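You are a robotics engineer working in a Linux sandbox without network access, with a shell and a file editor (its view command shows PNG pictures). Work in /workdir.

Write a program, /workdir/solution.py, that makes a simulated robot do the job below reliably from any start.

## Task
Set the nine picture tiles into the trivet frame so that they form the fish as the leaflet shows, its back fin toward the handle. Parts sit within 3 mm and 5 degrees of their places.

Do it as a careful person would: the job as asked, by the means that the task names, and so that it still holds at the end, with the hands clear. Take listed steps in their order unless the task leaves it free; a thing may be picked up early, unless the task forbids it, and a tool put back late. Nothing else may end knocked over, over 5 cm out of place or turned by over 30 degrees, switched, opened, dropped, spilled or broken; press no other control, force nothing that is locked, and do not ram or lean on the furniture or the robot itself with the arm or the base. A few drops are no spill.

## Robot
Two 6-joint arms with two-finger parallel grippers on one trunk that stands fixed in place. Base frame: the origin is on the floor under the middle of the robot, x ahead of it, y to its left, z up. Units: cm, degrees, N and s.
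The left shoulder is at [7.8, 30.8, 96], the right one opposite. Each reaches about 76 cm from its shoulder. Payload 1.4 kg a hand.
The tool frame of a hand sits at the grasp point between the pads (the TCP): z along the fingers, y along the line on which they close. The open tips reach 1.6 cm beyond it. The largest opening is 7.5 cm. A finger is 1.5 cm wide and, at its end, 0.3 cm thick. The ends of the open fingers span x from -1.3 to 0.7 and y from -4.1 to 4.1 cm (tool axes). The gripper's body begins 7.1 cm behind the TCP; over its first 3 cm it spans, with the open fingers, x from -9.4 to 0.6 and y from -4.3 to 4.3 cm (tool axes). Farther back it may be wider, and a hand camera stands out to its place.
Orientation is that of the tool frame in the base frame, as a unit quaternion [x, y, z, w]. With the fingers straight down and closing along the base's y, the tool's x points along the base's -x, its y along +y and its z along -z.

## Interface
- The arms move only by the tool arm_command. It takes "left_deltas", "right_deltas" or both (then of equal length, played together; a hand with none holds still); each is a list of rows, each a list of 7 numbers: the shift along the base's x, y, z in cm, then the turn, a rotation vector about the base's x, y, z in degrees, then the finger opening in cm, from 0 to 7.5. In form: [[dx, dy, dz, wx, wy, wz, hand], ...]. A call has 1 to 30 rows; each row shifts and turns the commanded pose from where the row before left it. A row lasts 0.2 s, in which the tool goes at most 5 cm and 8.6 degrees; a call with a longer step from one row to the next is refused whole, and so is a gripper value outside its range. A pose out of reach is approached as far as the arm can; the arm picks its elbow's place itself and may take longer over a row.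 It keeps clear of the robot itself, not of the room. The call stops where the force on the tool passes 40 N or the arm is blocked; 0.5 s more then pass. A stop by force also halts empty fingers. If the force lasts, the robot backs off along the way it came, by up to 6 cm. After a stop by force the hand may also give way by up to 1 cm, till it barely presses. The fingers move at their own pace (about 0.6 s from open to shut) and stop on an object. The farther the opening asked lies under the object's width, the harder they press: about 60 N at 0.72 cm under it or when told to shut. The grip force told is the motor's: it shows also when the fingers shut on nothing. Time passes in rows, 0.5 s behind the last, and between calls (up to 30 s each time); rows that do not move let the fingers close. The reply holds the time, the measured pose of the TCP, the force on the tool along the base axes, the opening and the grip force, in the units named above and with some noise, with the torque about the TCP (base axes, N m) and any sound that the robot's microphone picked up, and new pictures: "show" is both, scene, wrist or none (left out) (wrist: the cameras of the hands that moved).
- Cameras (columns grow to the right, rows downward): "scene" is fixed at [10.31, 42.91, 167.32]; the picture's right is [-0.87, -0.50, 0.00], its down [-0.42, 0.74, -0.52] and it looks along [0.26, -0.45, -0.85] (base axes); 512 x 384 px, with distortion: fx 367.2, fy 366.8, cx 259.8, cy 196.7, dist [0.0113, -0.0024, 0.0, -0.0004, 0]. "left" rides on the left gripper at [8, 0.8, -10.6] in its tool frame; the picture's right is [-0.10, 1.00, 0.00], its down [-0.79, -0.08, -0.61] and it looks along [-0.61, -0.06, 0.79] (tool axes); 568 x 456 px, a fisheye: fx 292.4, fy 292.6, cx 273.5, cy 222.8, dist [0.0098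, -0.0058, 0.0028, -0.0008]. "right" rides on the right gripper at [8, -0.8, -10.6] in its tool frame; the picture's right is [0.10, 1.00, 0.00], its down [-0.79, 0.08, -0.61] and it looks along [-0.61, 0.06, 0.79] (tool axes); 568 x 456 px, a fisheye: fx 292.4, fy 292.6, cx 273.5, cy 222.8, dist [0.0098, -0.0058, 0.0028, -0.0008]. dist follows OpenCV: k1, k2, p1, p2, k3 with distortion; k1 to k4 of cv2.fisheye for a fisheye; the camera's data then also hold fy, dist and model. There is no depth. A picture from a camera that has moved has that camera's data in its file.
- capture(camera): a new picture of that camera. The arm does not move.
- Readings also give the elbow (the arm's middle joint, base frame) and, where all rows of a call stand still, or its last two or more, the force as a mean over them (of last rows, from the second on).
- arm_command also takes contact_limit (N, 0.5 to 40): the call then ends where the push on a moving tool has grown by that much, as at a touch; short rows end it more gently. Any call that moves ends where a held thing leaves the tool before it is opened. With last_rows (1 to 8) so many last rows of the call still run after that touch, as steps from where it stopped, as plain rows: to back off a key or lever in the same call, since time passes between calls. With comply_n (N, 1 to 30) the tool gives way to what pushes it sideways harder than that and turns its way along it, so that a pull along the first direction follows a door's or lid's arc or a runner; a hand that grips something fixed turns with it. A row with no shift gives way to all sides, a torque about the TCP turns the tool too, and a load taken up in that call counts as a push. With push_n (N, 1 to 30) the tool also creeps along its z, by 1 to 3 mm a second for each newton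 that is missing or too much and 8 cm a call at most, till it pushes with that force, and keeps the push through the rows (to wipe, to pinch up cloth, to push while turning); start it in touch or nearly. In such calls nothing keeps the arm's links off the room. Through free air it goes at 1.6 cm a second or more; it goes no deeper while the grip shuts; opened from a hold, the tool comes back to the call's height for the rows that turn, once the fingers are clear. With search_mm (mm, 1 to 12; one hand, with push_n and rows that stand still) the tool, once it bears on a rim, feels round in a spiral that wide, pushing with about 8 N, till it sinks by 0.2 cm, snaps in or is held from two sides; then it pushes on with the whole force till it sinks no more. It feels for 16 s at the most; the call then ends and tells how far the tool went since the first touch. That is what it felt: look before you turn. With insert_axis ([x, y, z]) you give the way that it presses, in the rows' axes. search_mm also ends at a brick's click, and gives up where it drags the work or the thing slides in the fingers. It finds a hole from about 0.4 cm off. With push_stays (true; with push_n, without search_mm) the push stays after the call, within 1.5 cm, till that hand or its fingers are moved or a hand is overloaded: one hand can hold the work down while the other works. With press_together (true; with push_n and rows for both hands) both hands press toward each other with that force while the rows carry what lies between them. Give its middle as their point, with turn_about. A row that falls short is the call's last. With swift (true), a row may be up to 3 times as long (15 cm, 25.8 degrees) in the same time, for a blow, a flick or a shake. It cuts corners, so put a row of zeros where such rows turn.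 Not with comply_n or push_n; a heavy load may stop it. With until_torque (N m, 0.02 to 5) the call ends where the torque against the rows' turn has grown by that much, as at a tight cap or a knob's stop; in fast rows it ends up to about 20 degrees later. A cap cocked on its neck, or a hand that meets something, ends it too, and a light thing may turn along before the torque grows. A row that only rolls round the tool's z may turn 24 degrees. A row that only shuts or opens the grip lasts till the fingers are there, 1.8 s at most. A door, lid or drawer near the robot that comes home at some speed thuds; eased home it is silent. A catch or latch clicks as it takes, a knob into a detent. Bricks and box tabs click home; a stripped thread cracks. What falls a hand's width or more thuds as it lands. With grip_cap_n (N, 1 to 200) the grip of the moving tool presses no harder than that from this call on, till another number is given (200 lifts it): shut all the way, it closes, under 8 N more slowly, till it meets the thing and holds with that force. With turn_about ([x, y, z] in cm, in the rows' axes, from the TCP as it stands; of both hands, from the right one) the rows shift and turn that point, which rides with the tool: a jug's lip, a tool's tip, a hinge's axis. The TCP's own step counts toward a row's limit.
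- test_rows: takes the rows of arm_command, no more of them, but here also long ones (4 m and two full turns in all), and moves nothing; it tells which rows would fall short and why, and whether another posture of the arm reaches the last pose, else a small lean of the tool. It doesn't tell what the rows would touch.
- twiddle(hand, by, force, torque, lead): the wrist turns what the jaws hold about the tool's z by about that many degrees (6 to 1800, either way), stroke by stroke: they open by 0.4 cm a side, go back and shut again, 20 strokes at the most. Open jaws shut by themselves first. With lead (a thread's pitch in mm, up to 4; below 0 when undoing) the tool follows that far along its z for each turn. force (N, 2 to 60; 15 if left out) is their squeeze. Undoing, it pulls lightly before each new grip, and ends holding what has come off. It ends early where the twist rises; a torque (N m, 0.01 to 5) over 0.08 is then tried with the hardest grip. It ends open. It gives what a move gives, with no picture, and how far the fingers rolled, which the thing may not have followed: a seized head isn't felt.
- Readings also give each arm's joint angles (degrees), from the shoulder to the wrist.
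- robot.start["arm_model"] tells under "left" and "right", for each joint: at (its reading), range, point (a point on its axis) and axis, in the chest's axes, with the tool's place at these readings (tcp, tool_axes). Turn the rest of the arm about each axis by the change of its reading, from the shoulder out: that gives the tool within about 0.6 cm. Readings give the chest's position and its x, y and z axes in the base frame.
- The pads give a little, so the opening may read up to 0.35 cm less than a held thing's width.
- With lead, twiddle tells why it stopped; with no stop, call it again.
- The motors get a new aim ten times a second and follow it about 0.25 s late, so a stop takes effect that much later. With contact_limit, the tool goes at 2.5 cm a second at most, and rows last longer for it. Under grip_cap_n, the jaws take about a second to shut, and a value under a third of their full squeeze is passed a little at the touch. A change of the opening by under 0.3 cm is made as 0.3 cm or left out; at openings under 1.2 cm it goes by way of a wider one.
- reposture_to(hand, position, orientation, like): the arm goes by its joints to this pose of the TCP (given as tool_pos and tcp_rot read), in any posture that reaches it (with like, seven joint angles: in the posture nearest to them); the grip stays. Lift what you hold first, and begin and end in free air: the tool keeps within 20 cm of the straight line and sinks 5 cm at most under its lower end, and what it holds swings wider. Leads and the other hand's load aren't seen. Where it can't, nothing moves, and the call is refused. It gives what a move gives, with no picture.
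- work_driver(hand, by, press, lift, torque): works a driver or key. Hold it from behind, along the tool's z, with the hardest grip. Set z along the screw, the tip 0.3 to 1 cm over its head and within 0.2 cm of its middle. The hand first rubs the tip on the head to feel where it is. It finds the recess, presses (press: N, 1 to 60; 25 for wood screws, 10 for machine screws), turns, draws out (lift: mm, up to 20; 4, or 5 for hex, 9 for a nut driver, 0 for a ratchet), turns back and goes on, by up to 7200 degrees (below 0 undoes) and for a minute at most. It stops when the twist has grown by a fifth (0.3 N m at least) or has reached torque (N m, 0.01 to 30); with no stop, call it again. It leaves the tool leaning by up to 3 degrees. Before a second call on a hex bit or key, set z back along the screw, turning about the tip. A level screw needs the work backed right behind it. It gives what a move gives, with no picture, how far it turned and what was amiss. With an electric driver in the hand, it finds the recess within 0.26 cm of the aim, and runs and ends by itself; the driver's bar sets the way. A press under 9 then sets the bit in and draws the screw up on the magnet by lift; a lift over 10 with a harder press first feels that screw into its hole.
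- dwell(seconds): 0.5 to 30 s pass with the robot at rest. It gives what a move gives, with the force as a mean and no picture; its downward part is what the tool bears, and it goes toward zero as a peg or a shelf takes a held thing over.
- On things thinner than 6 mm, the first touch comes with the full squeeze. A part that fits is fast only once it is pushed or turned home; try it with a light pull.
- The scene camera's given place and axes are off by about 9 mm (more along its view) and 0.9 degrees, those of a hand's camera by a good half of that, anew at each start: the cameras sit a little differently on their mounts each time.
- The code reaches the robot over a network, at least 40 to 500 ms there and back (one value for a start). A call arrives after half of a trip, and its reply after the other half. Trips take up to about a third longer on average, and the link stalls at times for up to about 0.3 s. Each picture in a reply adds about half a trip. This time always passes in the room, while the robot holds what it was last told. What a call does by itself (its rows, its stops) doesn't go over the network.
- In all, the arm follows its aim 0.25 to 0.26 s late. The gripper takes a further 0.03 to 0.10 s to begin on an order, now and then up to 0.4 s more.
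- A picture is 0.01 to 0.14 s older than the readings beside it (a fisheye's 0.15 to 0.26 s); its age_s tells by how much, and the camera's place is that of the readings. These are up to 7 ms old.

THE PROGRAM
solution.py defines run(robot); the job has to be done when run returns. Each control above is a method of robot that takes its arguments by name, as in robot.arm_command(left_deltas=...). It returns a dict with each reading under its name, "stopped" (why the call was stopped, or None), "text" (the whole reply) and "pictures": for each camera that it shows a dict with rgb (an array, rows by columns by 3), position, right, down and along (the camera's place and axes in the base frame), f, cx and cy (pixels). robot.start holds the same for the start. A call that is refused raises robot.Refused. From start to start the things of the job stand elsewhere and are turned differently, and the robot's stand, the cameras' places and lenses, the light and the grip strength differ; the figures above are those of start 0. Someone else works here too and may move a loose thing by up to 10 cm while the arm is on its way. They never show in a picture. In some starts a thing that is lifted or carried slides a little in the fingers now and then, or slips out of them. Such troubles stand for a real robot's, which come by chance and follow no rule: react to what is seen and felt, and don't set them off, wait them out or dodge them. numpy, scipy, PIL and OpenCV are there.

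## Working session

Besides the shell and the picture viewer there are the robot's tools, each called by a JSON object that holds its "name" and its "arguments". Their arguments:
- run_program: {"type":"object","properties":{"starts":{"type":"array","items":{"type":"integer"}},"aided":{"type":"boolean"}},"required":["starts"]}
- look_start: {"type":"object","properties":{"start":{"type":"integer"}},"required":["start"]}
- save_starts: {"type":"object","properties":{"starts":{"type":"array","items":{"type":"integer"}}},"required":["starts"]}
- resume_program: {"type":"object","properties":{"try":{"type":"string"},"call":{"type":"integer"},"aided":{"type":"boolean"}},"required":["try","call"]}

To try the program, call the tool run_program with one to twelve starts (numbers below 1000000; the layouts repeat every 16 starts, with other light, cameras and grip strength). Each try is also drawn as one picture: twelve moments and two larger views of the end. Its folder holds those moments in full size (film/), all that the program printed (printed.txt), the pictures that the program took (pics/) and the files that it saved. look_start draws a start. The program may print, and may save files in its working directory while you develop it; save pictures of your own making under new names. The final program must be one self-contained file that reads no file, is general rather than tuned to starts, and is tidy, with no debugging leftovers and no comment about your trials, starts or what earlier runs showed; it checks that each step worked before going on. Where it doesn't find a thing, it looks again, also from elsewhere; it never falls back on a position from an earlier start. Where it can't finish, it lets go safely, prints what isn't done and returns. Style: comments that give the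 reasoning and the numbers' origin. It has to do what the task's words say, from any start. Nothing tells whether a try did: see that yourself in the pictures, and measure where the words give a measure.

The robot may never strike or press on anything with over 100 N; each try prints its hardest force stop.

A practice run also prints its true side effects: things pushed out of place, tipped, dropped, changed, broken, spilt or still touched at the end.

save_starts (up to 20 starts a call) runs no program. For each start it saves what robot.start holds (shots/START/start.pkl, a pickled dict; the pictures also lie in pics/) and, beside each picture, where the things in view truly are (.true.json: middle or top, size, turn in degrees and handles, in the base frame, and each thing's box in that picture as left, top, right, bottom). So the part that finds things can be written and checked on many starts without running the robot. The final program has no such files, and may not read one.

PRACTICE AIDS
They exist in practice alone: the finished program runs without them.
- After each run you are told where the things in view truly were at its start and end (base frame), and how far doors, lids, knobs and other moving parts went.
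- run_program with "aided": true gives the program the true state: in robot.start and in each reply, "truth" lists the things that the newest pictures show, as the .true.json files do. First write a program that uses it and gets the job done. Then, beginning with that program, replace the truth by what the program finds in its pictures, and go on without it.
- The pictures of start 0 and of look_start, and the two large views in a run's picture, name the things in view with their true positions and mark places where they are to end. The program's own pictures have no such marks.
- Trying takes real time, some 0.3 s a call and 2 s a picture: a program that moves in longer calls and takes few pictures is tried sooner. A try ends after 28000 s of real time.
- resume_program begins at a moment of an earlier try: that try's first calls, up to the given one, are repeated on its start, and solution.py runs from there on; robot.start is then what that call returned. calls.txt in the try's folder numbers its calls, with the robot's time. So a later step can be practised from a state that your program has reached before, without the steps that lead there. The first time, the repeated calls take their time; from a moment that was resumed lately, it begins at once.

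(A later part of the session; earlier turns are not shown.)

{"name": "run_program", "arguments": {"starts": [0,1,2,3,4,5,6,7], "aided": true}}

```text
start 0: the program ran to its end; ended at 6 s after 3 calls; force stops 0; side effects: none; picture: runs/008_start0/film.png
truly, at the start (base frame, cm): teal picture tile middle [56.1, -22.5, 75.7], turned -172.0 degrees; yellow picture tile middle [54.9, 6.4, 75.7], turned -72.0 degrees; blue picture tile middle [68.8, 10.1, 75.7], turned -88.0 degrees; pink picture tile middle [41.9, -28.4, 75.7], turned 59.0 degrees; orange picture tile middle [53.8, 17.8, 75.7], turned 157.0 degrees; green picture tile middle [54.8, -41.8, 75.7], turned -77.0 degrees; purple picture tile middle [32.4, -20.7, 75.7], turned 77.0 degrees; red picture tile middle [51.0, 30.2, 75.7], turned -61.0 degrees; grey picture tile middle [45.3, -37.8, 75.7], turned 55.0 degrees; mould yoke middle [41.5, 47.0, 77.3], turned 0.0 degrees; mould yoke middle [48.0, 47.0, 77.3], turned 0.0 degrees; clamp bar middle [34.0, 65.0, 75.8], turned -90.0 degrees; plaster mould half middle [57.1, 47.0, 80.2], turned 90.0 degrees
truly, at the end (base frame, cm): teal picture tile middle [56.1, -22.5, 75.7], turned -172.0 degrees; yellow picture tile middle [54.9, 6.4, 75.7], turned -72.0 degrees; blue picture tile middle [68.8, 10.1, 75.7], turned -88.0 degrees; pink picture tile middle [41.9, -28.4, 75.7], turned 59.0 degrees; orange picture tile middle [53.8, 17.8, 75.7], turned 157.0 degrees; green picture tile middle [54.8, -41.8, 75.7], turned -77.0 degrees; purple picture tile middle [32.4, -20.7, 75.7], turned 77.0 degrees; red picture tile middle [51.0, 30.2, 75.7], turned -61.0 degrees; grey picture tile middle [45.3, -37.8, 75.7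], turned 55.0 degrees; trivet frame middle [47.8, -8.0, 75.8], turned -90.0 degrees; mould yoke middle [41.5, 47.0, 77.3], turned 0.0 degrees; mould yoke middle [48.0, 47.0, 77.3], turned 0.0 degrees; leaflet middle [75.5, -19.2, 88.3], turned -83.0 degrees; plaster mould half middle [57.1, 47.0, 80.2], turned 90.0 degrees; spares box back clip middle [76.9, 27.0, 83.6], turned to 0.0 degrees (shut 0.0, open 120.0)
truly, parts that move: spares box back clip turns from 0 (shut) to 120 (open) degrees: 0 at the start, 0 to 0 on the way, 0 at the end

start 1: the program ran to its end; ended at 6 s after 3 calls; force stops 0; side effects: none; picture: runs/008_start1/film.png
truly, at the start (base frame, cm): teal picture tile middle [39.3, -37.0, 75.7], turned 119.0 degrees; yellow picture tile middle [50.4, 12.3, 75.7], turned -48.0 degrees; blue picture tile middle [47.7, 21.2, 75.7], turned -1.0 degrees; pink picture tile middle [51.8, -17.2, 75.7], turned 75.0 degrees; orange picture tile middle [35.1, 20.4, 75.7], turned 173.0 degrees; green picture tile middle [49.6, -29.6, 75.7], turned -78.0 degrees; purple picture tile middle [43.3, -18.0, 75.7], turned -15.0 degrees; red picture tile middle [33.1, 10.7, 75.7], turned 81.0 degrees; grey picture tile middle [34.3, -28.4, 75.7], turned -124.0 degrees; trivet frame middle [42.8, -3.0, 75.8], turned -90.0 degrees
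truly, at the end (base frame, cm): teal picture tile middle [39.3, -37.0, 75.7], turned 119.0 degrees; yellow picture tile middle [50.4, 12.3, 75.7], turned -48.0 degrees; blue picture tile middle [47.7, 21.2, 75.7], turned -1.0 degrees; pink picture tile middle [51.8, -17.2, 75.7], turned 75.0 degrees; orange picture tile middle [35.1, 20.4, 75.7], turned 173.0 degrees; green picture tile middle [49.6, -29.6, 75.7], turned -78.0 degrees; purple picture tile middle [43.3, -18.0, 75.7], turned -15.0 degrees; red picture tile middle [33.1, 10.7, 75.7], turned 81.0 degrees; grey picture tile middle [34.3, -28.4, 75.7], turned -124.0 degrees; trivet frame middle [42.8, -3.0, 75.8], turned -90.0 degrees; leaflet middle [70.1, -11.5, 88.3], turned -98.0 degrees; spares box back clip middle [71.9, 32.0, 83.6], turned to 0.0 degrees (shut 0.0, open 120.0); mould yoke middle [36.5, 52.0, 77.3], turned 0.0 degrees; mould yoke middle [43.0, 52.0, 77.3], turned 0.0 degrees; plaster mould half middle [52.1, 52.0, 80.2], turned 90.0 degrees
truly, parts that move: spares box back clip turns from 0 (shut) to 120 (open) degrees: 0 at the start, 0 to 0 on the way, 0 at the end

start 2: the program ran to its end; ended at 7 s after 3 calls; force stops 0; side effects: none; picture: runs/008_start2/film.png
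truly, at the start (base frame, cm): teal picture tile middle [36.4, -32.8, 75.7], turned -48.0 degrees; yellow picture tile middle [65.5, 15.7, 75.7], turned -31.0 degrees; blue picture tile middle [51.2, 10.5, 75.7], turned -151.0 degrees; pink picture tile middle [44.9, -23.4, 75.7], turned 65.0 degrees; orange picture tile middle [40.5, 15.9, 75.7], turned 45.0 degrees; green picture tile middle [56.6, -23.0, 75.7], turned 79.0 degrees; purple picture tile middle [32.1, -7.3, 75.7], turned 159.0 degrees; red picture tile middle [56.2, 31.1, 75.7], turned 50.0 degrees; grey picture tile middle [53.6, -37.9, 75.7], turned -87.0 degrees; mould yoke middle [41.5, 47.0, 77.3], turned 0.0 degrees; mould yoke middle [48.0, 47.0, 77.3], turned 0.0 degrees; clamp bar middle [34.0, 65.0, 75.8], turned -90.0 degrees; plaster mould half middle [57.1, 47.0, 80.2], turned 90.0 degrees
truly, at the end (base frame, cm): teal picture tile middle [36.4, -32.8, 75.7], turned -48.0 degrees; yellow picture tile middle [65.5, 15.7, 75.7], turned -31.0 degrees; blue picture tile middle [51.2, 10.5, 75.7], turned -151.0 degrees; pink picture tile middle [44.9, -23.4, 75.7], turned 65.0 degrees; orange picture tile middle [40.5, 15.9, 75.7], turned 45.0 degrees; green picture tile middle [56.6, -23.0, 75.7], turned 79.0 degrees; purple picture tile middle [32.1, -7.3, 75.7], turned 159.0 degrees; red picture tile middle [56.2, 31.1, 75.7], turned 50.0 degrees; grey picture tile middle [53.6, -37.9, 75.7], turned -87.0 degrees; trivet frame middle [47.8, -8.0, 75.8], turned -90.0 degrees; mould yoke middle [41.5, 47.0, 77.3], turned 0.0 degrees; mould yoke middle [48.0, 47.0, 77.3], turned 0.0 degrees; leaflet middle [75.0, -14.1, 88.3], turned -77.0 degrees; plaster mould half middle [57.1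, 47.0, 80.2], turned 90.0 degrees; spares box back clip middle [76.9, 27.0, 83.6], turned to 0.0 degrees (shut 0.0, open 120.0)
truly, parts that move: spares box back clip turns from 0 (shut) to 120 (open) degrees: 0 at the start, 0 to 0 on the way, 0 at the end

start 3: the program ran to its end; ended at 6 s after 3 calls; force stops 0; side effects: none; picture: runs/008_start3/film.png
truly, at the start (base frame, cm): teal picture tile middle [49.1, -27.2, 75.7], turned -137.0 degrees; yellow picture tile middle [66.0, 21.4, 75.7], turned 89.0 degrees; blue picture tile middle [41.2, 12.3, 75.7], turned -163.0 degrees; pink picture tile middle [48.7, -37.7, 75.7], turned 93.0 degrees; orange picture tile middle [44.0, 34.7, 75.7], turned -46.0 degrees; green picture tile middle [57.7, -31.4, 75.7], turned -16.0 degrees; purple picture tile middle [35.2, -22.1, 75.7], turned 138.0 degrees; red picture tile middle [35.7, 27.0, 75.7], turned -98.0 degrees; grey picture tile middle [31.5, -8.3, 75.7], turned 87.0 degrees; trivet frame middle [47.8, -3.0, 75.8], turned -90.0 degrees; leaflet middle [73.5, -12.6, 88.3], turned -92.0 degrees
truly, at the end (base frame, cm): teal picture tile middle [49.1, -27.2, 75.7], turned -137.0 degrees; yellow picture tile middle [66.0, 21.4, 75.7], turned 89.0 degrees; blue picture tile middle [41.2, 12.3, 75.7], turned -163.0 degrees; pink picture tile middle [48.7, -37.7, 75.7], turned 93.0 degrees; orange picture tile middle [44.0, 34.7, 75.7], turned -46.0 degrees; green picture tile middle [57.7, -31.4, 75.7], turned -16.0 degrees; purple picture tile middle [35.2, -22.1, 75.7], turned 138.0 degrees; red picture tile middle [35.7, 27.0, 75.7], turned -98.0 degrees; grey picture tile middle [31.5, -8.3, 75.7], turned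 87.0 degrees; trivet frame middle [47.8, -3.0, 75.8], turned -90.0 degrees; leaflet middle [73.5, -12.6, 88.3], turned -92.0 degrees; mould yoke middle [41.5, 52.0, 77.3], turned 0.0 degrees; mould yoke middle [48.0, 52.0, 77.3], turned 0.0 degrees; plaster mould half middle [57.1, 52.0, 80.2], turned 90.0 degrees; spares box back clip middle [76.9, 32.0, 83.6], turned to 0.0 degrees (shut 0.0, open 120.0)
truly, parts that move: spares box back clip turns from 0 (shut) to 120 (open) degrees: 0 at the start, 0 to 0 on the way, 0 at the end

start 4: the program ran to its end; ended at 6 s after 3 calls; force stops 0; side effects: none; picture: runs/008_start4/film.png
truly, at the start (base frame, cm): teal picture tile middle [51.1, -17.2, 75.7], turned 0.0 degrees; yellow picture tile middle [47.8, 31.3, 75.7], turned -24.0 degrees; blue picture tile middle [21.8, 27.2, 75.7], turned -44.0 degrees; pink picture tile middle [34.2, -17.0, 75.7], turned -106.0 degrees; orange picture tile middle [36.9, 27.7, 75.7], turned -170.0 degrees; green picture tile middle [46.3, -6.1, 75.7], turned 82.0 degrees; purple picture tile middle [23.5, -10.2, 75.7], turned -98.0 degrees; red picture tile middle [43.3, 39.5, 75.7], turned -161.0 degrees; grey picture tile middle [31.6, -2.8, 75.7], turned -9.0 degrees; trivet frame middle [37.8, 12.0, 75.8], turned -90.0 degrees; leaflet middle [63.6, 12.3, 88.3], turned -87.0 degrees
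truly, at the end (base frame, cm): teal picture tile middle [51.1, -17.2, 75.7], turned 0.0 degrees; yellow picture tile middle [47.8, 31.3, 75.7], turned -24.0 degrees; blue picture tile middle [21.8, 27.2, 75.7], turned -44.0 degrees; pink picture tile middle [34.2, -17.0, 75.7], turned -106.0 degrees; orange picture tile middle [36.9, 27.7, 75.7], turned -170.0 degrees; green picture tile middle [46.3, -6.1, 75.7], turned 82.0 degrees; purple picture tile middle [23.5, -10.2, 75.7], turned -98.0 degrees; red picture tile middle [43.3, 39.5, 75.7], turned -161.0 degrees; grey picture tile middle [31.6, -2.8, 75.7], turned -9.0 degrees; trivet frame middle [37.8, 12.0, 75.8], turned -90.0 degrees; leaflet middle [63.6, 12.3, 88.3], turned -87.0 degrees
truly, parts that move: spares box back clip turns from 0 (shut) to 120 (open) degrees: 0 at the start, 0 to 0 on the way, 0 at the end

start 5: the program ran to its end; ended at 8 s after 3 calls; force stops 0; side effects: none; picture: runs/008_start5/film.png
truly, at the start (base frame, cm): teal picture tile middle [59.1, -26.3, 75.7], turned -43.0 degrees; yellow picture tile middle [56.1, 25.7, 75.7], turned -36.0 degrees; blue picture tile middle [44.4, 34.9, 75.7], turned -32.0 degrees; pink picture tile middle [38.8, -14.6, 75.7], turned 150.0 degrees; orange picture tile middle [31.1, 9.0, 75.7], turned -83.0 degrees; green picture tile middle [58.3, -18.0, 75.7], turned 112.0 degrees; purple picture tile middle [32.6, -4.3, 75.7], turned -88.0 degrees; red picture tile middle [48.0, 21.5, 75.7], turned 90.0 degrees; grey picture tile middle [44.5, -32.8, 75.7], turned -103.0 degrees; trivet frame middle [47.8, 2.0, 75.8], turned -90.0 degrees
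truly, at the end (base frame, cm): teal picture tile middle [59.1, -26.3, 75.7], turned -43.0 degrees; yellow picture tile middle [56.1, 25.7, 75.7], turned -36.0 degrees; blue picture tile middle [44.4, 34.9, 75.7], turned -32.0 degrees; pink picture tile middle [38.8, -14.6, 75.7], turned 150.0 degrees; orange picture tile middle [31.1, 9.0, 75.7], turned -83.0 degrees; green picture tile middle [58.3, -18.0, 75.7], turned 112.0 degrees; purple picture tile middle [32.6, -4.3, 75.7], turned -88.0 degrees; red picture tile middle [48.0, 21.5, 75.7], turned 90.0 degrees; grey picture tile middle [44.5, -32.8, 75.7], turned -103.0 degrees; trivet frame middle [47.8, 2.0, 75.8], turned -90.0 degrees; leaflet middle [75.5, -4.2, 88.3], turned -95.0 degrees
truly, parts that move: spares box back clip turns from 0 (shut) to 120 (open) degrees: 0 at the start, 0 to 0 on the way, 0 at the end

start 6: the program ran to its end; ended at 8 s after 3 calls; force stops 0; side effects: none; picture: runs/008_start6/film.png
truly, at the start (base frame, cm): teal picture tile middle [39.9, -24.2, 75.7], turned -74.0 degrees; yellow picture tile middle [59.4, 24.7, 75.7], turned 61.0 degrees; blue picture tile middle [50.3, 25.7, 75.7], turned -171.0 degrees; pink picture tile middle [40.0, -14.6, 75.7], turned 58.0 degrees; orange picture tile middle [44.0, 17.9, 75.7], turned 29.0 degrees; green picture tile middle [61.1, -21.7, 75.7], turned 33.0 degrees; purple picture tile middle [32.2, -14.1, 75.7], turned -13.0 degrees; red picture tile middle [43.2, 32.3, 75.7], turned 81.0 degrees; grey picture tile middle [38.3, -33.6, 75.7], turned -101.0 degrees; trivet frame middle [47.8, 2.0, 75.8], turned -90.0 degrees
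truly, at the end (base frame, cm): teal picture tile middle [39.9, -24.2, 75.7], turned -74.0 degrees; yellow picture tile middle [59.4, 24.7, 75.7], turned 61.0 degrees; blue picture tile middle [50.3, 25.7, 75.7], turned -171.0 degrees; pink picture tile middle [40.0, -14.6, 75.7], turned 58.0 degrees; orange picture tile middle [44.0, 17.9, 75.7], turned 29.0 degrees; green picture tile middle [61.1, -21.7, 75.7], turned 33.0 degrees; purple picture tile middle [32.2, -14.1, 75.7], turned -13.0 degrees; red picture tile middle [43.2, 32.3, 75.7], turned 81.0 degrees; grey picture tile middle [38.3, -33.6, 75.7], turned -101.0 degrees; trivet frame middle [47.8, 2.0, 75.8], turned -90.0 degrees; leaflet middle [77.6, -1.2, 88.3], turned -88.0 degrees
truly, parts that move: spares box back clip turns from 0 (shut) to 120 (open) degrees: 0 at the start, 0 to 0 on the way, 0 at the end

start 7: the program ran to its end; ended at 6 s after 3 calls; force stops 0; side effects: none; picture: runs/008_start7/film.png
truly, at the start (base frame, cm): teal picture tile middle [44.1, -41.5, 75.7], turned 89.0 degrees; yellow picture tile middle [56.9, 8.3, 75.7], turned -117.0 degrees; blue picture tile middle [43.0, 29.1, 75.7], turned -1.0 degrees; pink picture tile middle [32.7, -13.9, 75.7], turned -71.0 degrees; orange picture tile middle [35.9, 14.5, 75.7], turned 87.0 degrees; green picture tile middle [54.7, -28.8, 75.7], turned 68.0 degrees; purple picture tile middle [36.4, 7.0, 75.7], turned 150.0 degrees; red picture tile middle [45.9, 13.1, 75.7], turned -134.0 degrees; grey picture tile middle [42.7, -26.9, 75.7], turned 104.0 degrees; mould yoke middle [41.5, 47.0, 77.3], turned 0.0 degrees; mould yoke middle [48.0, 47.0, 77.3], turned 0.0 degrees; clamp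 bar middle [34.0, 65.0, 75.8], turned -90.0 degrees; trivet frame middle [47.8, -8.0, 75.8], turned -90.0 degrees; plaster mould half middle [57.1, 47.0, 80.2], turned 90.0 degrees
truly, at the end (base frame, cm): teal picture tile middle [44.1, -41.5, 75.7], turned 89.0 degrees; yellow picture tile middle [56.9, 8.3, 75.7], turned -117.0 degrees; blue picture tile middle [43.0, 29.1, 75.7], turned -1.0 degrees; pink picture tile middle [32.7, -13.9, 75.7], turned -71.0 degrees; orange picture tile middle [35.9, 14.5, 75.7], turned 87.0 degrees; green picture tile middle [54.7, -28.8, 75.7], turned 68.0 degrees; purple picture tile middle [36.4, 7.0, 75.7], turned 150.0 degrees; red picture tile middle [45.9, 13.1, 75.7], turned -134.0 degrees; grey picture tile middle [42.7, -26.9, 75.7], turned 104.0 degrees; trivet frame middle [47.8, -8.0, 75.8], turned -90.0 degrees; mould yoke middle [41.5, 47.0, 77.3], turned 0.0 degrees; mould yoke middle [48.0, 47.0, 77.3], turned 0.0 degrees; leaflet middle [74.8, -6.9, 88.3], turned -84.0 degrees; plaster mould half middle [57.1, 47.0, 80.2], turned 90.0 degrees; spares box back clip middle [76.9, 27.0, 83.6], turned to 0.0 degrees (shut 0.0, open 120.0)
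truly, parts that move: spares box back clip turns from 0 (shut) to 120 (open) degrees: 0 at the start, 0 to 0 on the way, 0 at the end
```

{"name": "run_program", "arguments": {"starts": [8,9,10,11,12,13,14,15], "aided": true}}

```text
start 8: the program ran to its end; ended at 6 s after 3 calls; force stops 0; side effects: none; picture: runs/009_start8/film.png
truly, at the start (base frame, cm): teal picture tile middle [46.8, -35.6, 75.7], turned 63.0 degrees; yellow picture tile middle [60.5, 22.0, 75.7], turned -161.0 degrees; blue picture tile middle [42.7, 11.3, 75.7], turned -107.0 degrees; pink picture tile middle [50.6, -20.5, 75.7], turned 159.0 degrees; orange picture tile middle [41.5, -24.0, 75.7], turned -179.0 degrees; green picture tile middle [63.6, -30.2, 75.7], turned 66.0 degrees; purple picture tile middle [36.7, -11.2, 75.7], turned 112.0 degrees; red picture tile middle [48.2, 22.4, 75.7], turned -61.0 degrees; grey picture tile middle [55.5, -30.1, 75.7], turned -101.0 degrees; trivet frame middle [52.8, -3.0, 75.8], turned -90.0 degrees
truly, at the end (base frame, cm): teal picture tile middle [46.8, -35.6, 75.7], turned 63.0 degrees; yellow picture tile middle [60.5, 22.0, 75.7], turned -161.0 degrees; blue picture tile middle [42.7, 11.3, 75.7], turned -107.0 degrees; pink picture tile middle [50.6, -20.5, 75.7], turned 159.0 degrees; orange picture tile middle [41.5, -24.0, 75.7], turned -179.0 degrees; green picture tile middle [63.6, -30.2, 75.7], turned 66.0 degrees; purple picture tile middle [36.7, -11.2, 75.7], turned 112.0 degrees; red picture tile middle [48.2, 22.4, 75.7], turned -61.0 degrees; grey picture tile middle [55.5, -30.1, 75.7], turned -101.0 degrees; trivet frame middle [52.8, -3.0, 75.8], turned -90.0 degrees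; leaflet middle [76.0, -2.9, 88.3], turned -92.0 degrees; mould yoke middle [46.5, 52.0, 77.3], turned 0.0 degrees; mould yoke middle [53.0, 52.0, 77.3], turned 0.0 degrees

start 9: the program ran to its end; ended at 6 s after 3 calls; force stops 0; side effects: none; picture: runs/009_start9/film.png
truly, at the start (base frame, cm): teal picture tile middle [41.4, -10.0, 75.7], turned -137.0 degrees; yellow picture tile middle [58.2, 22.3, 75.7], turned -7.0 degrees; blue picture tile middle [42.0, 23.0, 75.7], turned -111.0 degrees; pink picture tile middle [53.7, -12.5, 75.7], turned 115.0 degrees; orange picture tile middle [58.7, 32.3, 75.7], turned -42.0 degrees; green picture tile middle [62.6, -21.8, 75.7], turned 166.0 degrees; purple picture tile middle [39.2, -18.4, 75.7], turned 17.0 degrees; red picture tile middle [33.5, 27.1, 75.7], turned -10.0 degrees; grey picture tile middle [52.6, -26.1, 75.7], turned 54.0 degrees; mould yoke middle [41.5, 62.0, 77.3], turned 0.0 degrees; mould yoke middle [48.0, 62.0, 77.3], turned 0.0 degrees; trivet frame middle [47.8, 7.0, 75.8], turned -90.0 degrees; plaster mould half middle [57.1, 62.0, 80.2], turned 90.0 degrees; clamp bar middle [34.0, 80.0, 75.8], turned -90.0 degrees
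truly, at the end (base frame, cm): teal picture tile middle [41.4, -10.0, 75.7], turned -137.0 degrees; yellow picture tile middle [58.2, 22.3, 75.7], turned -7.0 degrees; blue picture tile middle [42.0, 23.0, 75.7], turned -111.0 degrees; pink picture tile middle [53.7, -12.5, 75.7], turned 115.0 degrees; orange picture tile middle [58.7, 32.3, 75.7], turned -42.0 degrees; green picture tile middle [62.6, -21.8, 75.7], turned 166.0 degrees; purple picture tile middle [39.2, -18.4, 75.7], turned 17.0 degrees; red picture tile middle [33.5, 27.1, 75.7], turned -10.0 degrees; grey picture tile middle [52.6, -26.1, 75.7], turned 54.0 degrees; trivet frame middle [47.8, 7.0, 75.8], turned -90.0 degrees; leaflet middle [77.8, 5.8, 88.3], turned -82.0 degrees
truly, parts that move: spares box back clip turns from 0 (shut) to 120 (open) degrees: 0 at the start, 0 to 0 on the way, 0 at the end

start 10: the program ran to its end; ended at 8 s after 3 calls; force stops 0; side effects: none; picture: runs/009_start10/film.png
truly, at the start (base frame, cm): teal picture tile middle [42.6, -25.3, 75.7], turned 96.0 degrees; yellow picture tile middle [52.5, 18.6, 75.7], turned 52.0 degrees; blue picture tile middle [41.5, 22.1, 75.7], turned -173.0 degrees; pink picture tile middle [43.8, -40.0, 75.7], turned 179.0 degrees; orange picture tile middle [51.7, 5.9, 75.7], turned 12.0 degrees; green picture tile middle [49.5, -24.5, 75.7], turned 88.0 degrees; purple picture tile middle [29.5, -22.5, 75.7], turned 23.0 degrees; red picture tile middle [35.3, 12.3, 75.7], turned 19.0 degrees; grey picture tile middle [29.8, -37.2, 75.7], turned -73.0 degrees; trivet frame middle [42.8, -8.0, 75.8], turned -90.0 degrees
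truly, at the end (base frame, cm): teal picture tile middle [42.6, -25.3, 75.7], turned 96.0 degrees; yellow picture tile middle [52.5, 18.6, 75.7], turned 52.0 degrees; blue picture tile middle [41.5, 22.1, 75.7], turned -173.0 degrees; pink picture tile middle [43.8, -40.0, 75.7], turned 179.0 degrees; orange picture tile middle [51.7, 5.9, 75.7], turned 12.0 degrees; green picture tile middle [49.5, -24.5, 75.7], turned 88.0 degrees; purple picture tile middle [29.5, -22.5, 75.7], turned 23.0 degrees; red picture tile middle [35.3, 12.3, 75.7], turned 19.0 degrees; grey picture tile middle [29.8, -37.2, 75.7], turned -73.0 degrees; trivet frame middle [42.8, -8.0, 75.8], turned -90.0 degrees; leaflet middle [70.4, -12.9, 88.3], turned -90.0 degrees; mould yoke middle [36.5, 47.0, 77.3], turned 0.0 degrees; mould yoke middle [43.0, 47.0, 77.3], turned 0.0 degrees; spares box back clip middle [71.9, 27.0, 83.6], turned to 0.0 degrees (shut 0.0, open 120.0); plaster mould half middle [52.1, 47.0, 80.2], turned 90.0 degrees
truly, parts that move: spares box back clip turns from 0 (shut) to 120 (open) degrees: 0 at the start, 0 to 0 on the way, 0 at the end

start 11: the program ran to its end; ended at 6 s after 3 calls; force stops 0; side effects: none; picture: runs/009_start11/film.png
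truly, at the start (base frame, cm): teal picture tile middle [31.6, -25.5, 75.7], turned -97.0 degrees; yellow picture tile middle [54.8, 24.4, 75.7], turned 135.0 degrees; blue picture tile middle [33.2, 45.4, 75.7], turned -97.0 degrees; pink picture tile middle [52.5, -17.2, 75.7], turned -102.0 degrees; orange picture tile middle [42.3, 27.1, 75.7], turned 159.0 degrees; green picture tile middle [53.2, -9.5, 75.7], turned 29.0 degrees; purple picture tile middle [34.6, -10.8, 75.7], turned 72.0 degrees; red picture tile middle [29.3, 23.0, 75.7], turned -25.0 degrees; grey picture tile middle [39.3, -24.9, 75.7], turned 109.0 degrees; mould yoke middle [36.5, 62.0, 77.3], turned 0.0 degrees; mould yoke middle [43.0, 62.0, 77.3], turned 0.0 degrees; plaster mould half middle [52.1, 62.0, 80.2], turned 90.0 degrees; clamp bar middle [29.0, 80.0, 75.8], turned -90.0 degrees
truly, at the end (base frame, cm): teal picture tile middle [31.6, -25.5, 75.7], turned -97.0 degrees; yellow picture tile middle [54.8, 24.4, 75.7], turned 135.0 degrees; blue picture tile middle [33.2, 45.4, 75.7], turned -97.0 degrees; pink picture tile middle [52.5, -17.2, 75.7], turned -102.0 degrees; orange picture tile middle [42.3, 27.1, 75.7], turned 159.0 degrees; green picture tile middle [53.2, -9.5, 75.7], turned 29.0 degrees; purple picture tile middle [34.6, -10.8, 75.7], turned 72.0 degrees; red picture tile middle [29.3, 23.0, 75.7], turned -25.0 degrees; grey picture tile middle [39.3, -24.9, 75.7], turned 109.0 degrees; trivet frame middle [42.8, 7.0, 75.8], turned -90.0 degrees; leaflet middle [71.0, 6.9, 88.3], turned -90.0 degrees
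truly, parts that move: spares box back clip turns from 0 (shut) to 120 (open) degrees: 0 at the start, 0 to 0 on the way, 0 at the end

start 12: the program ran to its end; ended at 7 s after 3 calls; force stops 0; side effects: none; picture: runs/009_start12/film.png
truly, at the start (base frame, cm): teal picture tile middle [45.1, -22.8, 75.7], turned -154.0 degrees; yellow picture tile middle [54.1, 15.8, 75.7], turned 137.0 degrees; blue picture tile middle [45.7, 24.3, 75.7], turned 44.0 degrees; pink picture tile middle [36.4, -20.8, 75.7], turned -24.0 degrees; orange picture tile middle [45.9, 11.6, 75.7], turned 74.0 degrees; green picture tile middle [54.8, -23.1, 75.7], turned 69.0 degrees; purple picture tile middle [26.5, -9.0, 75.7], turned -138.0 degrees; red picture tile middle [36.5, 12.7, 75.7], turned 62.0 degrees; grey picture tile middle [48.7, -30.8, 75.7], turned -85.0 degrees; trivet frame middle [42.8, -3.0, 75.8], turned -90.0 degrees; leaflet middle [69.5, -3.2, 88.3], turned -91.0 degrees
truly, at the end (base frame, cm): teal picture tile middle [45.1, -22.8, 75.7], turned -154.0 degrees; yellow picture tile middle [54.1, 15.8, 75.7], turned 137.0 degrees; blue picture tile middle [45.7, 24.3, 75.7], turned 44.0 degrees; pink picture tile middle [36.4, -20.8, 75.7], turned -24.0 degrees; orange picture tile middle [45.9, 11.6, 75.7], turned 74.0 degrees; green picture tile middle [54.8, -23.1, 75.7], turned 69.0 degrees; purple picture tile middle [26.5, -9.0, 75.7], turned -138.0 degrees; red picture tile middle [36.5, 12.7, 75.7], turned 62.0 degrees; grey picture tile middle [48.7, -30.8, 75.7], turned -85.0 degrees; trivet frame middle [42.8, -3.0, 75.8], turned -90.0 degrees; leaflet middle [69.5, -3.2, 88.3], turned -91.0 degrees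; spares box back clip middle [71.9, 32.0, 83.6], turned to 0.0 degrees (shut 0.0, open 120.0); mould yoke middle [36.5, 52.0, 77.3], turned 0.0 degrees; mould yoke middle [43.0, 52.0, 77.3], turned 0.0 degrees; plaster mould half middle [52.1, 52.0, 80.2], turned 90.0 degrees
truly, parts that move: spares box back clip turns from 0 (shut) to 120 (open) degrees: 0 at the start, 0 to 0 on the way, 0 at the end

start 13: the program ran to its end; ended at 6 s after 3 calls; force stops 0; side effects: none; picture: runs/009_start13/film.png
truly, at the start (base frame, cm): teal picture tile middle [49.3, -17.0, 75.7], turned 103.0 degrees; yellow picture tile middle [65.1, 16.2, 75.7], turned 98.0 degrees; blue picture tile middle [49.1, 12.6, 75.7], turned -131.0 degrees; pink picture tile middle [36.7, -14.8, 75.7], turned -80.0 degrees; orange picture tile middle [40.2, 14.2, 75.7], turned -109.0 degrees; green picture tile middle [59.4, -17.3, 75.7], turned -63.0 degrees; purple picture tile middle [55.2, -26.6, 75.7], turned 48.0 degrees; red picture tile middle [40.1, 26.2, 75.7], turned -127.0 degrees; grey picture tile middle [47.4, -36.2, 75.7], turned -81.0 degrees; mould yoke middle [46.5, 52.0, 77.3], turned 0.0 degrees; mould yoke middle [53.0, 52.0, 77.3], turned 0.0 degrees; clamp bar middle [39.0, 70.0, 75.8], turned -90.0 degrees; trivet frame middle [52.8, -3.0, 75.8], turned -90.0 degrees; plaster mould half middle [62.1, 52.0, 80.2], turned 90.0 degrees
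truly, at the end (base frame, cm): teal picture tile middle [49.3, -17.0, 75.7], turned 103.0 degrees; yellow picture tile middle [65.1, 16.2, 75.7], turned 98.0 degrees; blue picture tile middle [49.1, 12.6, 75.7], turned -131.0 degrees; pink picture tile middle [36.7, -14.8, 75.7], turned -80.0 degrees; orange picture tile middle [40.2, 14.2, 75.7], turned -109.0 degrees; green picture tile middle [59.4, -17.3, 75.7], turned -63.0 degrees; purple picture tile middle [55.2, -26.6, 75.7], turned 48.0 degrees; red picture tile middle [40.1, 26.2, 75.7], turned -127.0 degrees; grey picture tile middle [47.4, -36.2, 75.7], turned -81.0 degrees; trivet frame middle [52.8, -3.0, 75.8], turned -90.0 degrees; mould yoke middle [46.5, 52.0, 77.3], turned 0.0 degrees

start 14: the program ran to its end; ended at 9 s after 3 calls; force stops 0; side effects: none; picture: runs/009_start14/film.png
truly, at the start (base frame, cm): teal picture tile middle [31.8, -11.7, 75.7], turned 31.0 degrees; yellow picture tile middle [49.5, 22.3, 75.7], turned 148.0 degrees; blue picture tile middle [34.5, 23.8, 75.7], turned -121.0 degrees; pink picture tile middle [27.2, 3.3, 75.7], turned 88.0 degrees; orange picture tile middle [29.3, 37.9, 75.7], turned -118.0 degrees; green picture tile middle [52.4, -11.0, 75.7], turned -103.0 degrees; purple picture tile middle [26.5, 11.7, 75.7], turned -35.0 degrees; red picture tile middle [59.6, 28.6, 75.7], turned -81.0 degrees; grey picture tile middle [38.3, -22.2, 75.7], turned -21.0 degrees; trivet frame middle [42.8, 7.0, 75.8], turned -90.0 degrees; mould yoke middle [36.5, 62.0, 77.3], turned 0.0 degrees; leaflet middle [70.5, 1.3, 88.3], turned -94.0 degrees; mould yoke middle [43.0, 62.0, 77.3], turned 0.0 degrees
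truly, at the end (base frame, cm): teal picture tile middle [31.8, -11.7, 75.7], turned 31.0 degrees; yellow picture tile middle [49.5, 22.3, 75.7], turned 148.0 degrees; blue picture tile middle [34.5, 23.8, 75.7], turned -121.0 degrees; pink picture tile middle [27.2, 3.3, 75.7], turned 88.0 degrees; orange picture tile middle [29.3, 37.9, 75.7], turned -118.0 degrees; green picture tile middle [52.4, -11.0, 75.7], turned -103.0 degrees; purple picture tile middle [26.5, 11.7, 75.7], turned -35.0 degrees; red picture tile middle [59.6, 28.6, 75.7], turned -81.0 degrees; grey picture tile middle [38.3, -22.2, 75.7], turned -21.0 degrees; trivet frame middle [42.8, 7.0, 75.8], turned -90.0 degrees; leaflet middle [70.5, 1.3, 88.3], turned -94.0 degrees
truly, parts that move: spares box back clip turns from 0 (shut) to 120 (open) degrees: 0 at the start, 0 to 0 on the way, 0 at the end

start 15: the program ran to its end; ended at 6 s after 3 calls; force stops 0; side effects: none; picture: runs/009_start15/film.png
truly, at the start (base frame, cm): teal picture tile middle [43.3, -30.8, 75.7], turned 130.0 degrees; yellow picture tile middle [57.2, 16.4, 75.7], turned 51.0 degrees; blue picture tile middle [37.4, 11.7, 75.7], turned -99.0 degrees; pink picture tile middle [42.7, -17.1, 75.7], turned 97.0 degrees; orange picture tile middle [36.1, 22.6, 75.7], turned -15.0 degrees; green picture tile middle [60.0, -16.7, 75.7], turned 175.0 degrees; purple picture tile middle [31.9, -25.9, 75.7], turned -99.0 degrees; red picture tile middle [45.7, 30.8, 75.7], turned 86.0 degrees; grey picture tile middle [58.6, -27.3, 75.7], turned -105.0 degrees; mould yoke middle [41.5, 52.0, 77.3], turned 0.0 degrees; mould yoke middle [48.0, 52.0, 77.3], turned 0.0 degrees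; plaster mould half middle [57.1, 52.0, 80.2], turned 90.0 degrees; clamp bar middle [34.0, 70.0, 75.8], turned -90.0 degrees; trivet frame middle [47.8, -3.0, 75.8], turned -90.0 degrees
truly, at the end (base frame, cm): teal picture tile middle [43.3, -30.8, 75.7], turned 130.0 degrees; yellow picture tile middle [57.2, 16.4, 75.7], turned 51.0 degrees; blue picture tile middle [37.4, 11.7, 75.7], turned -99.0 degrees; pink picture tile middle [42.7, -17.1, 75.7], turned 97.0 degrees; orange picture tile middle [36.1, 22.6, 75.7], turned -15.0 degrees; green picture tile middle [60.0, -16.7, 75.7], turned 175.0 degrees; purple picture tile middle [31.9, -25.9, 75.7], turned -99.0 degrees; red picture tile middle [45.7, 30.8, 75.7], turned 86.0 degrees; grey picture tile middle [58.6, -27.3, 75.7], turned -105.0 degrees; trivet frame middle [47.8, -3.0, 75.8], turned -90.0 degrees; leaflet middle [76.3, -11.8, 88.3], turned -95.0 degrees; mould yoke middle [41.5, 52.0, 77.3], turned 0.0 degrees; mould yoke middle [48.0, 52.0, 77.3], turned 0.0 degrees; spares box back clip middle [76.9, 32.0, 83.6], turned to 0.0 degrees (shut 0.0, open 120.0)
truly, parts that move: spares box back clip turns from 0 (shut) to 120 (open) degrees: 0 at the start, 0 to 0 on the way, 0 at the end
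```

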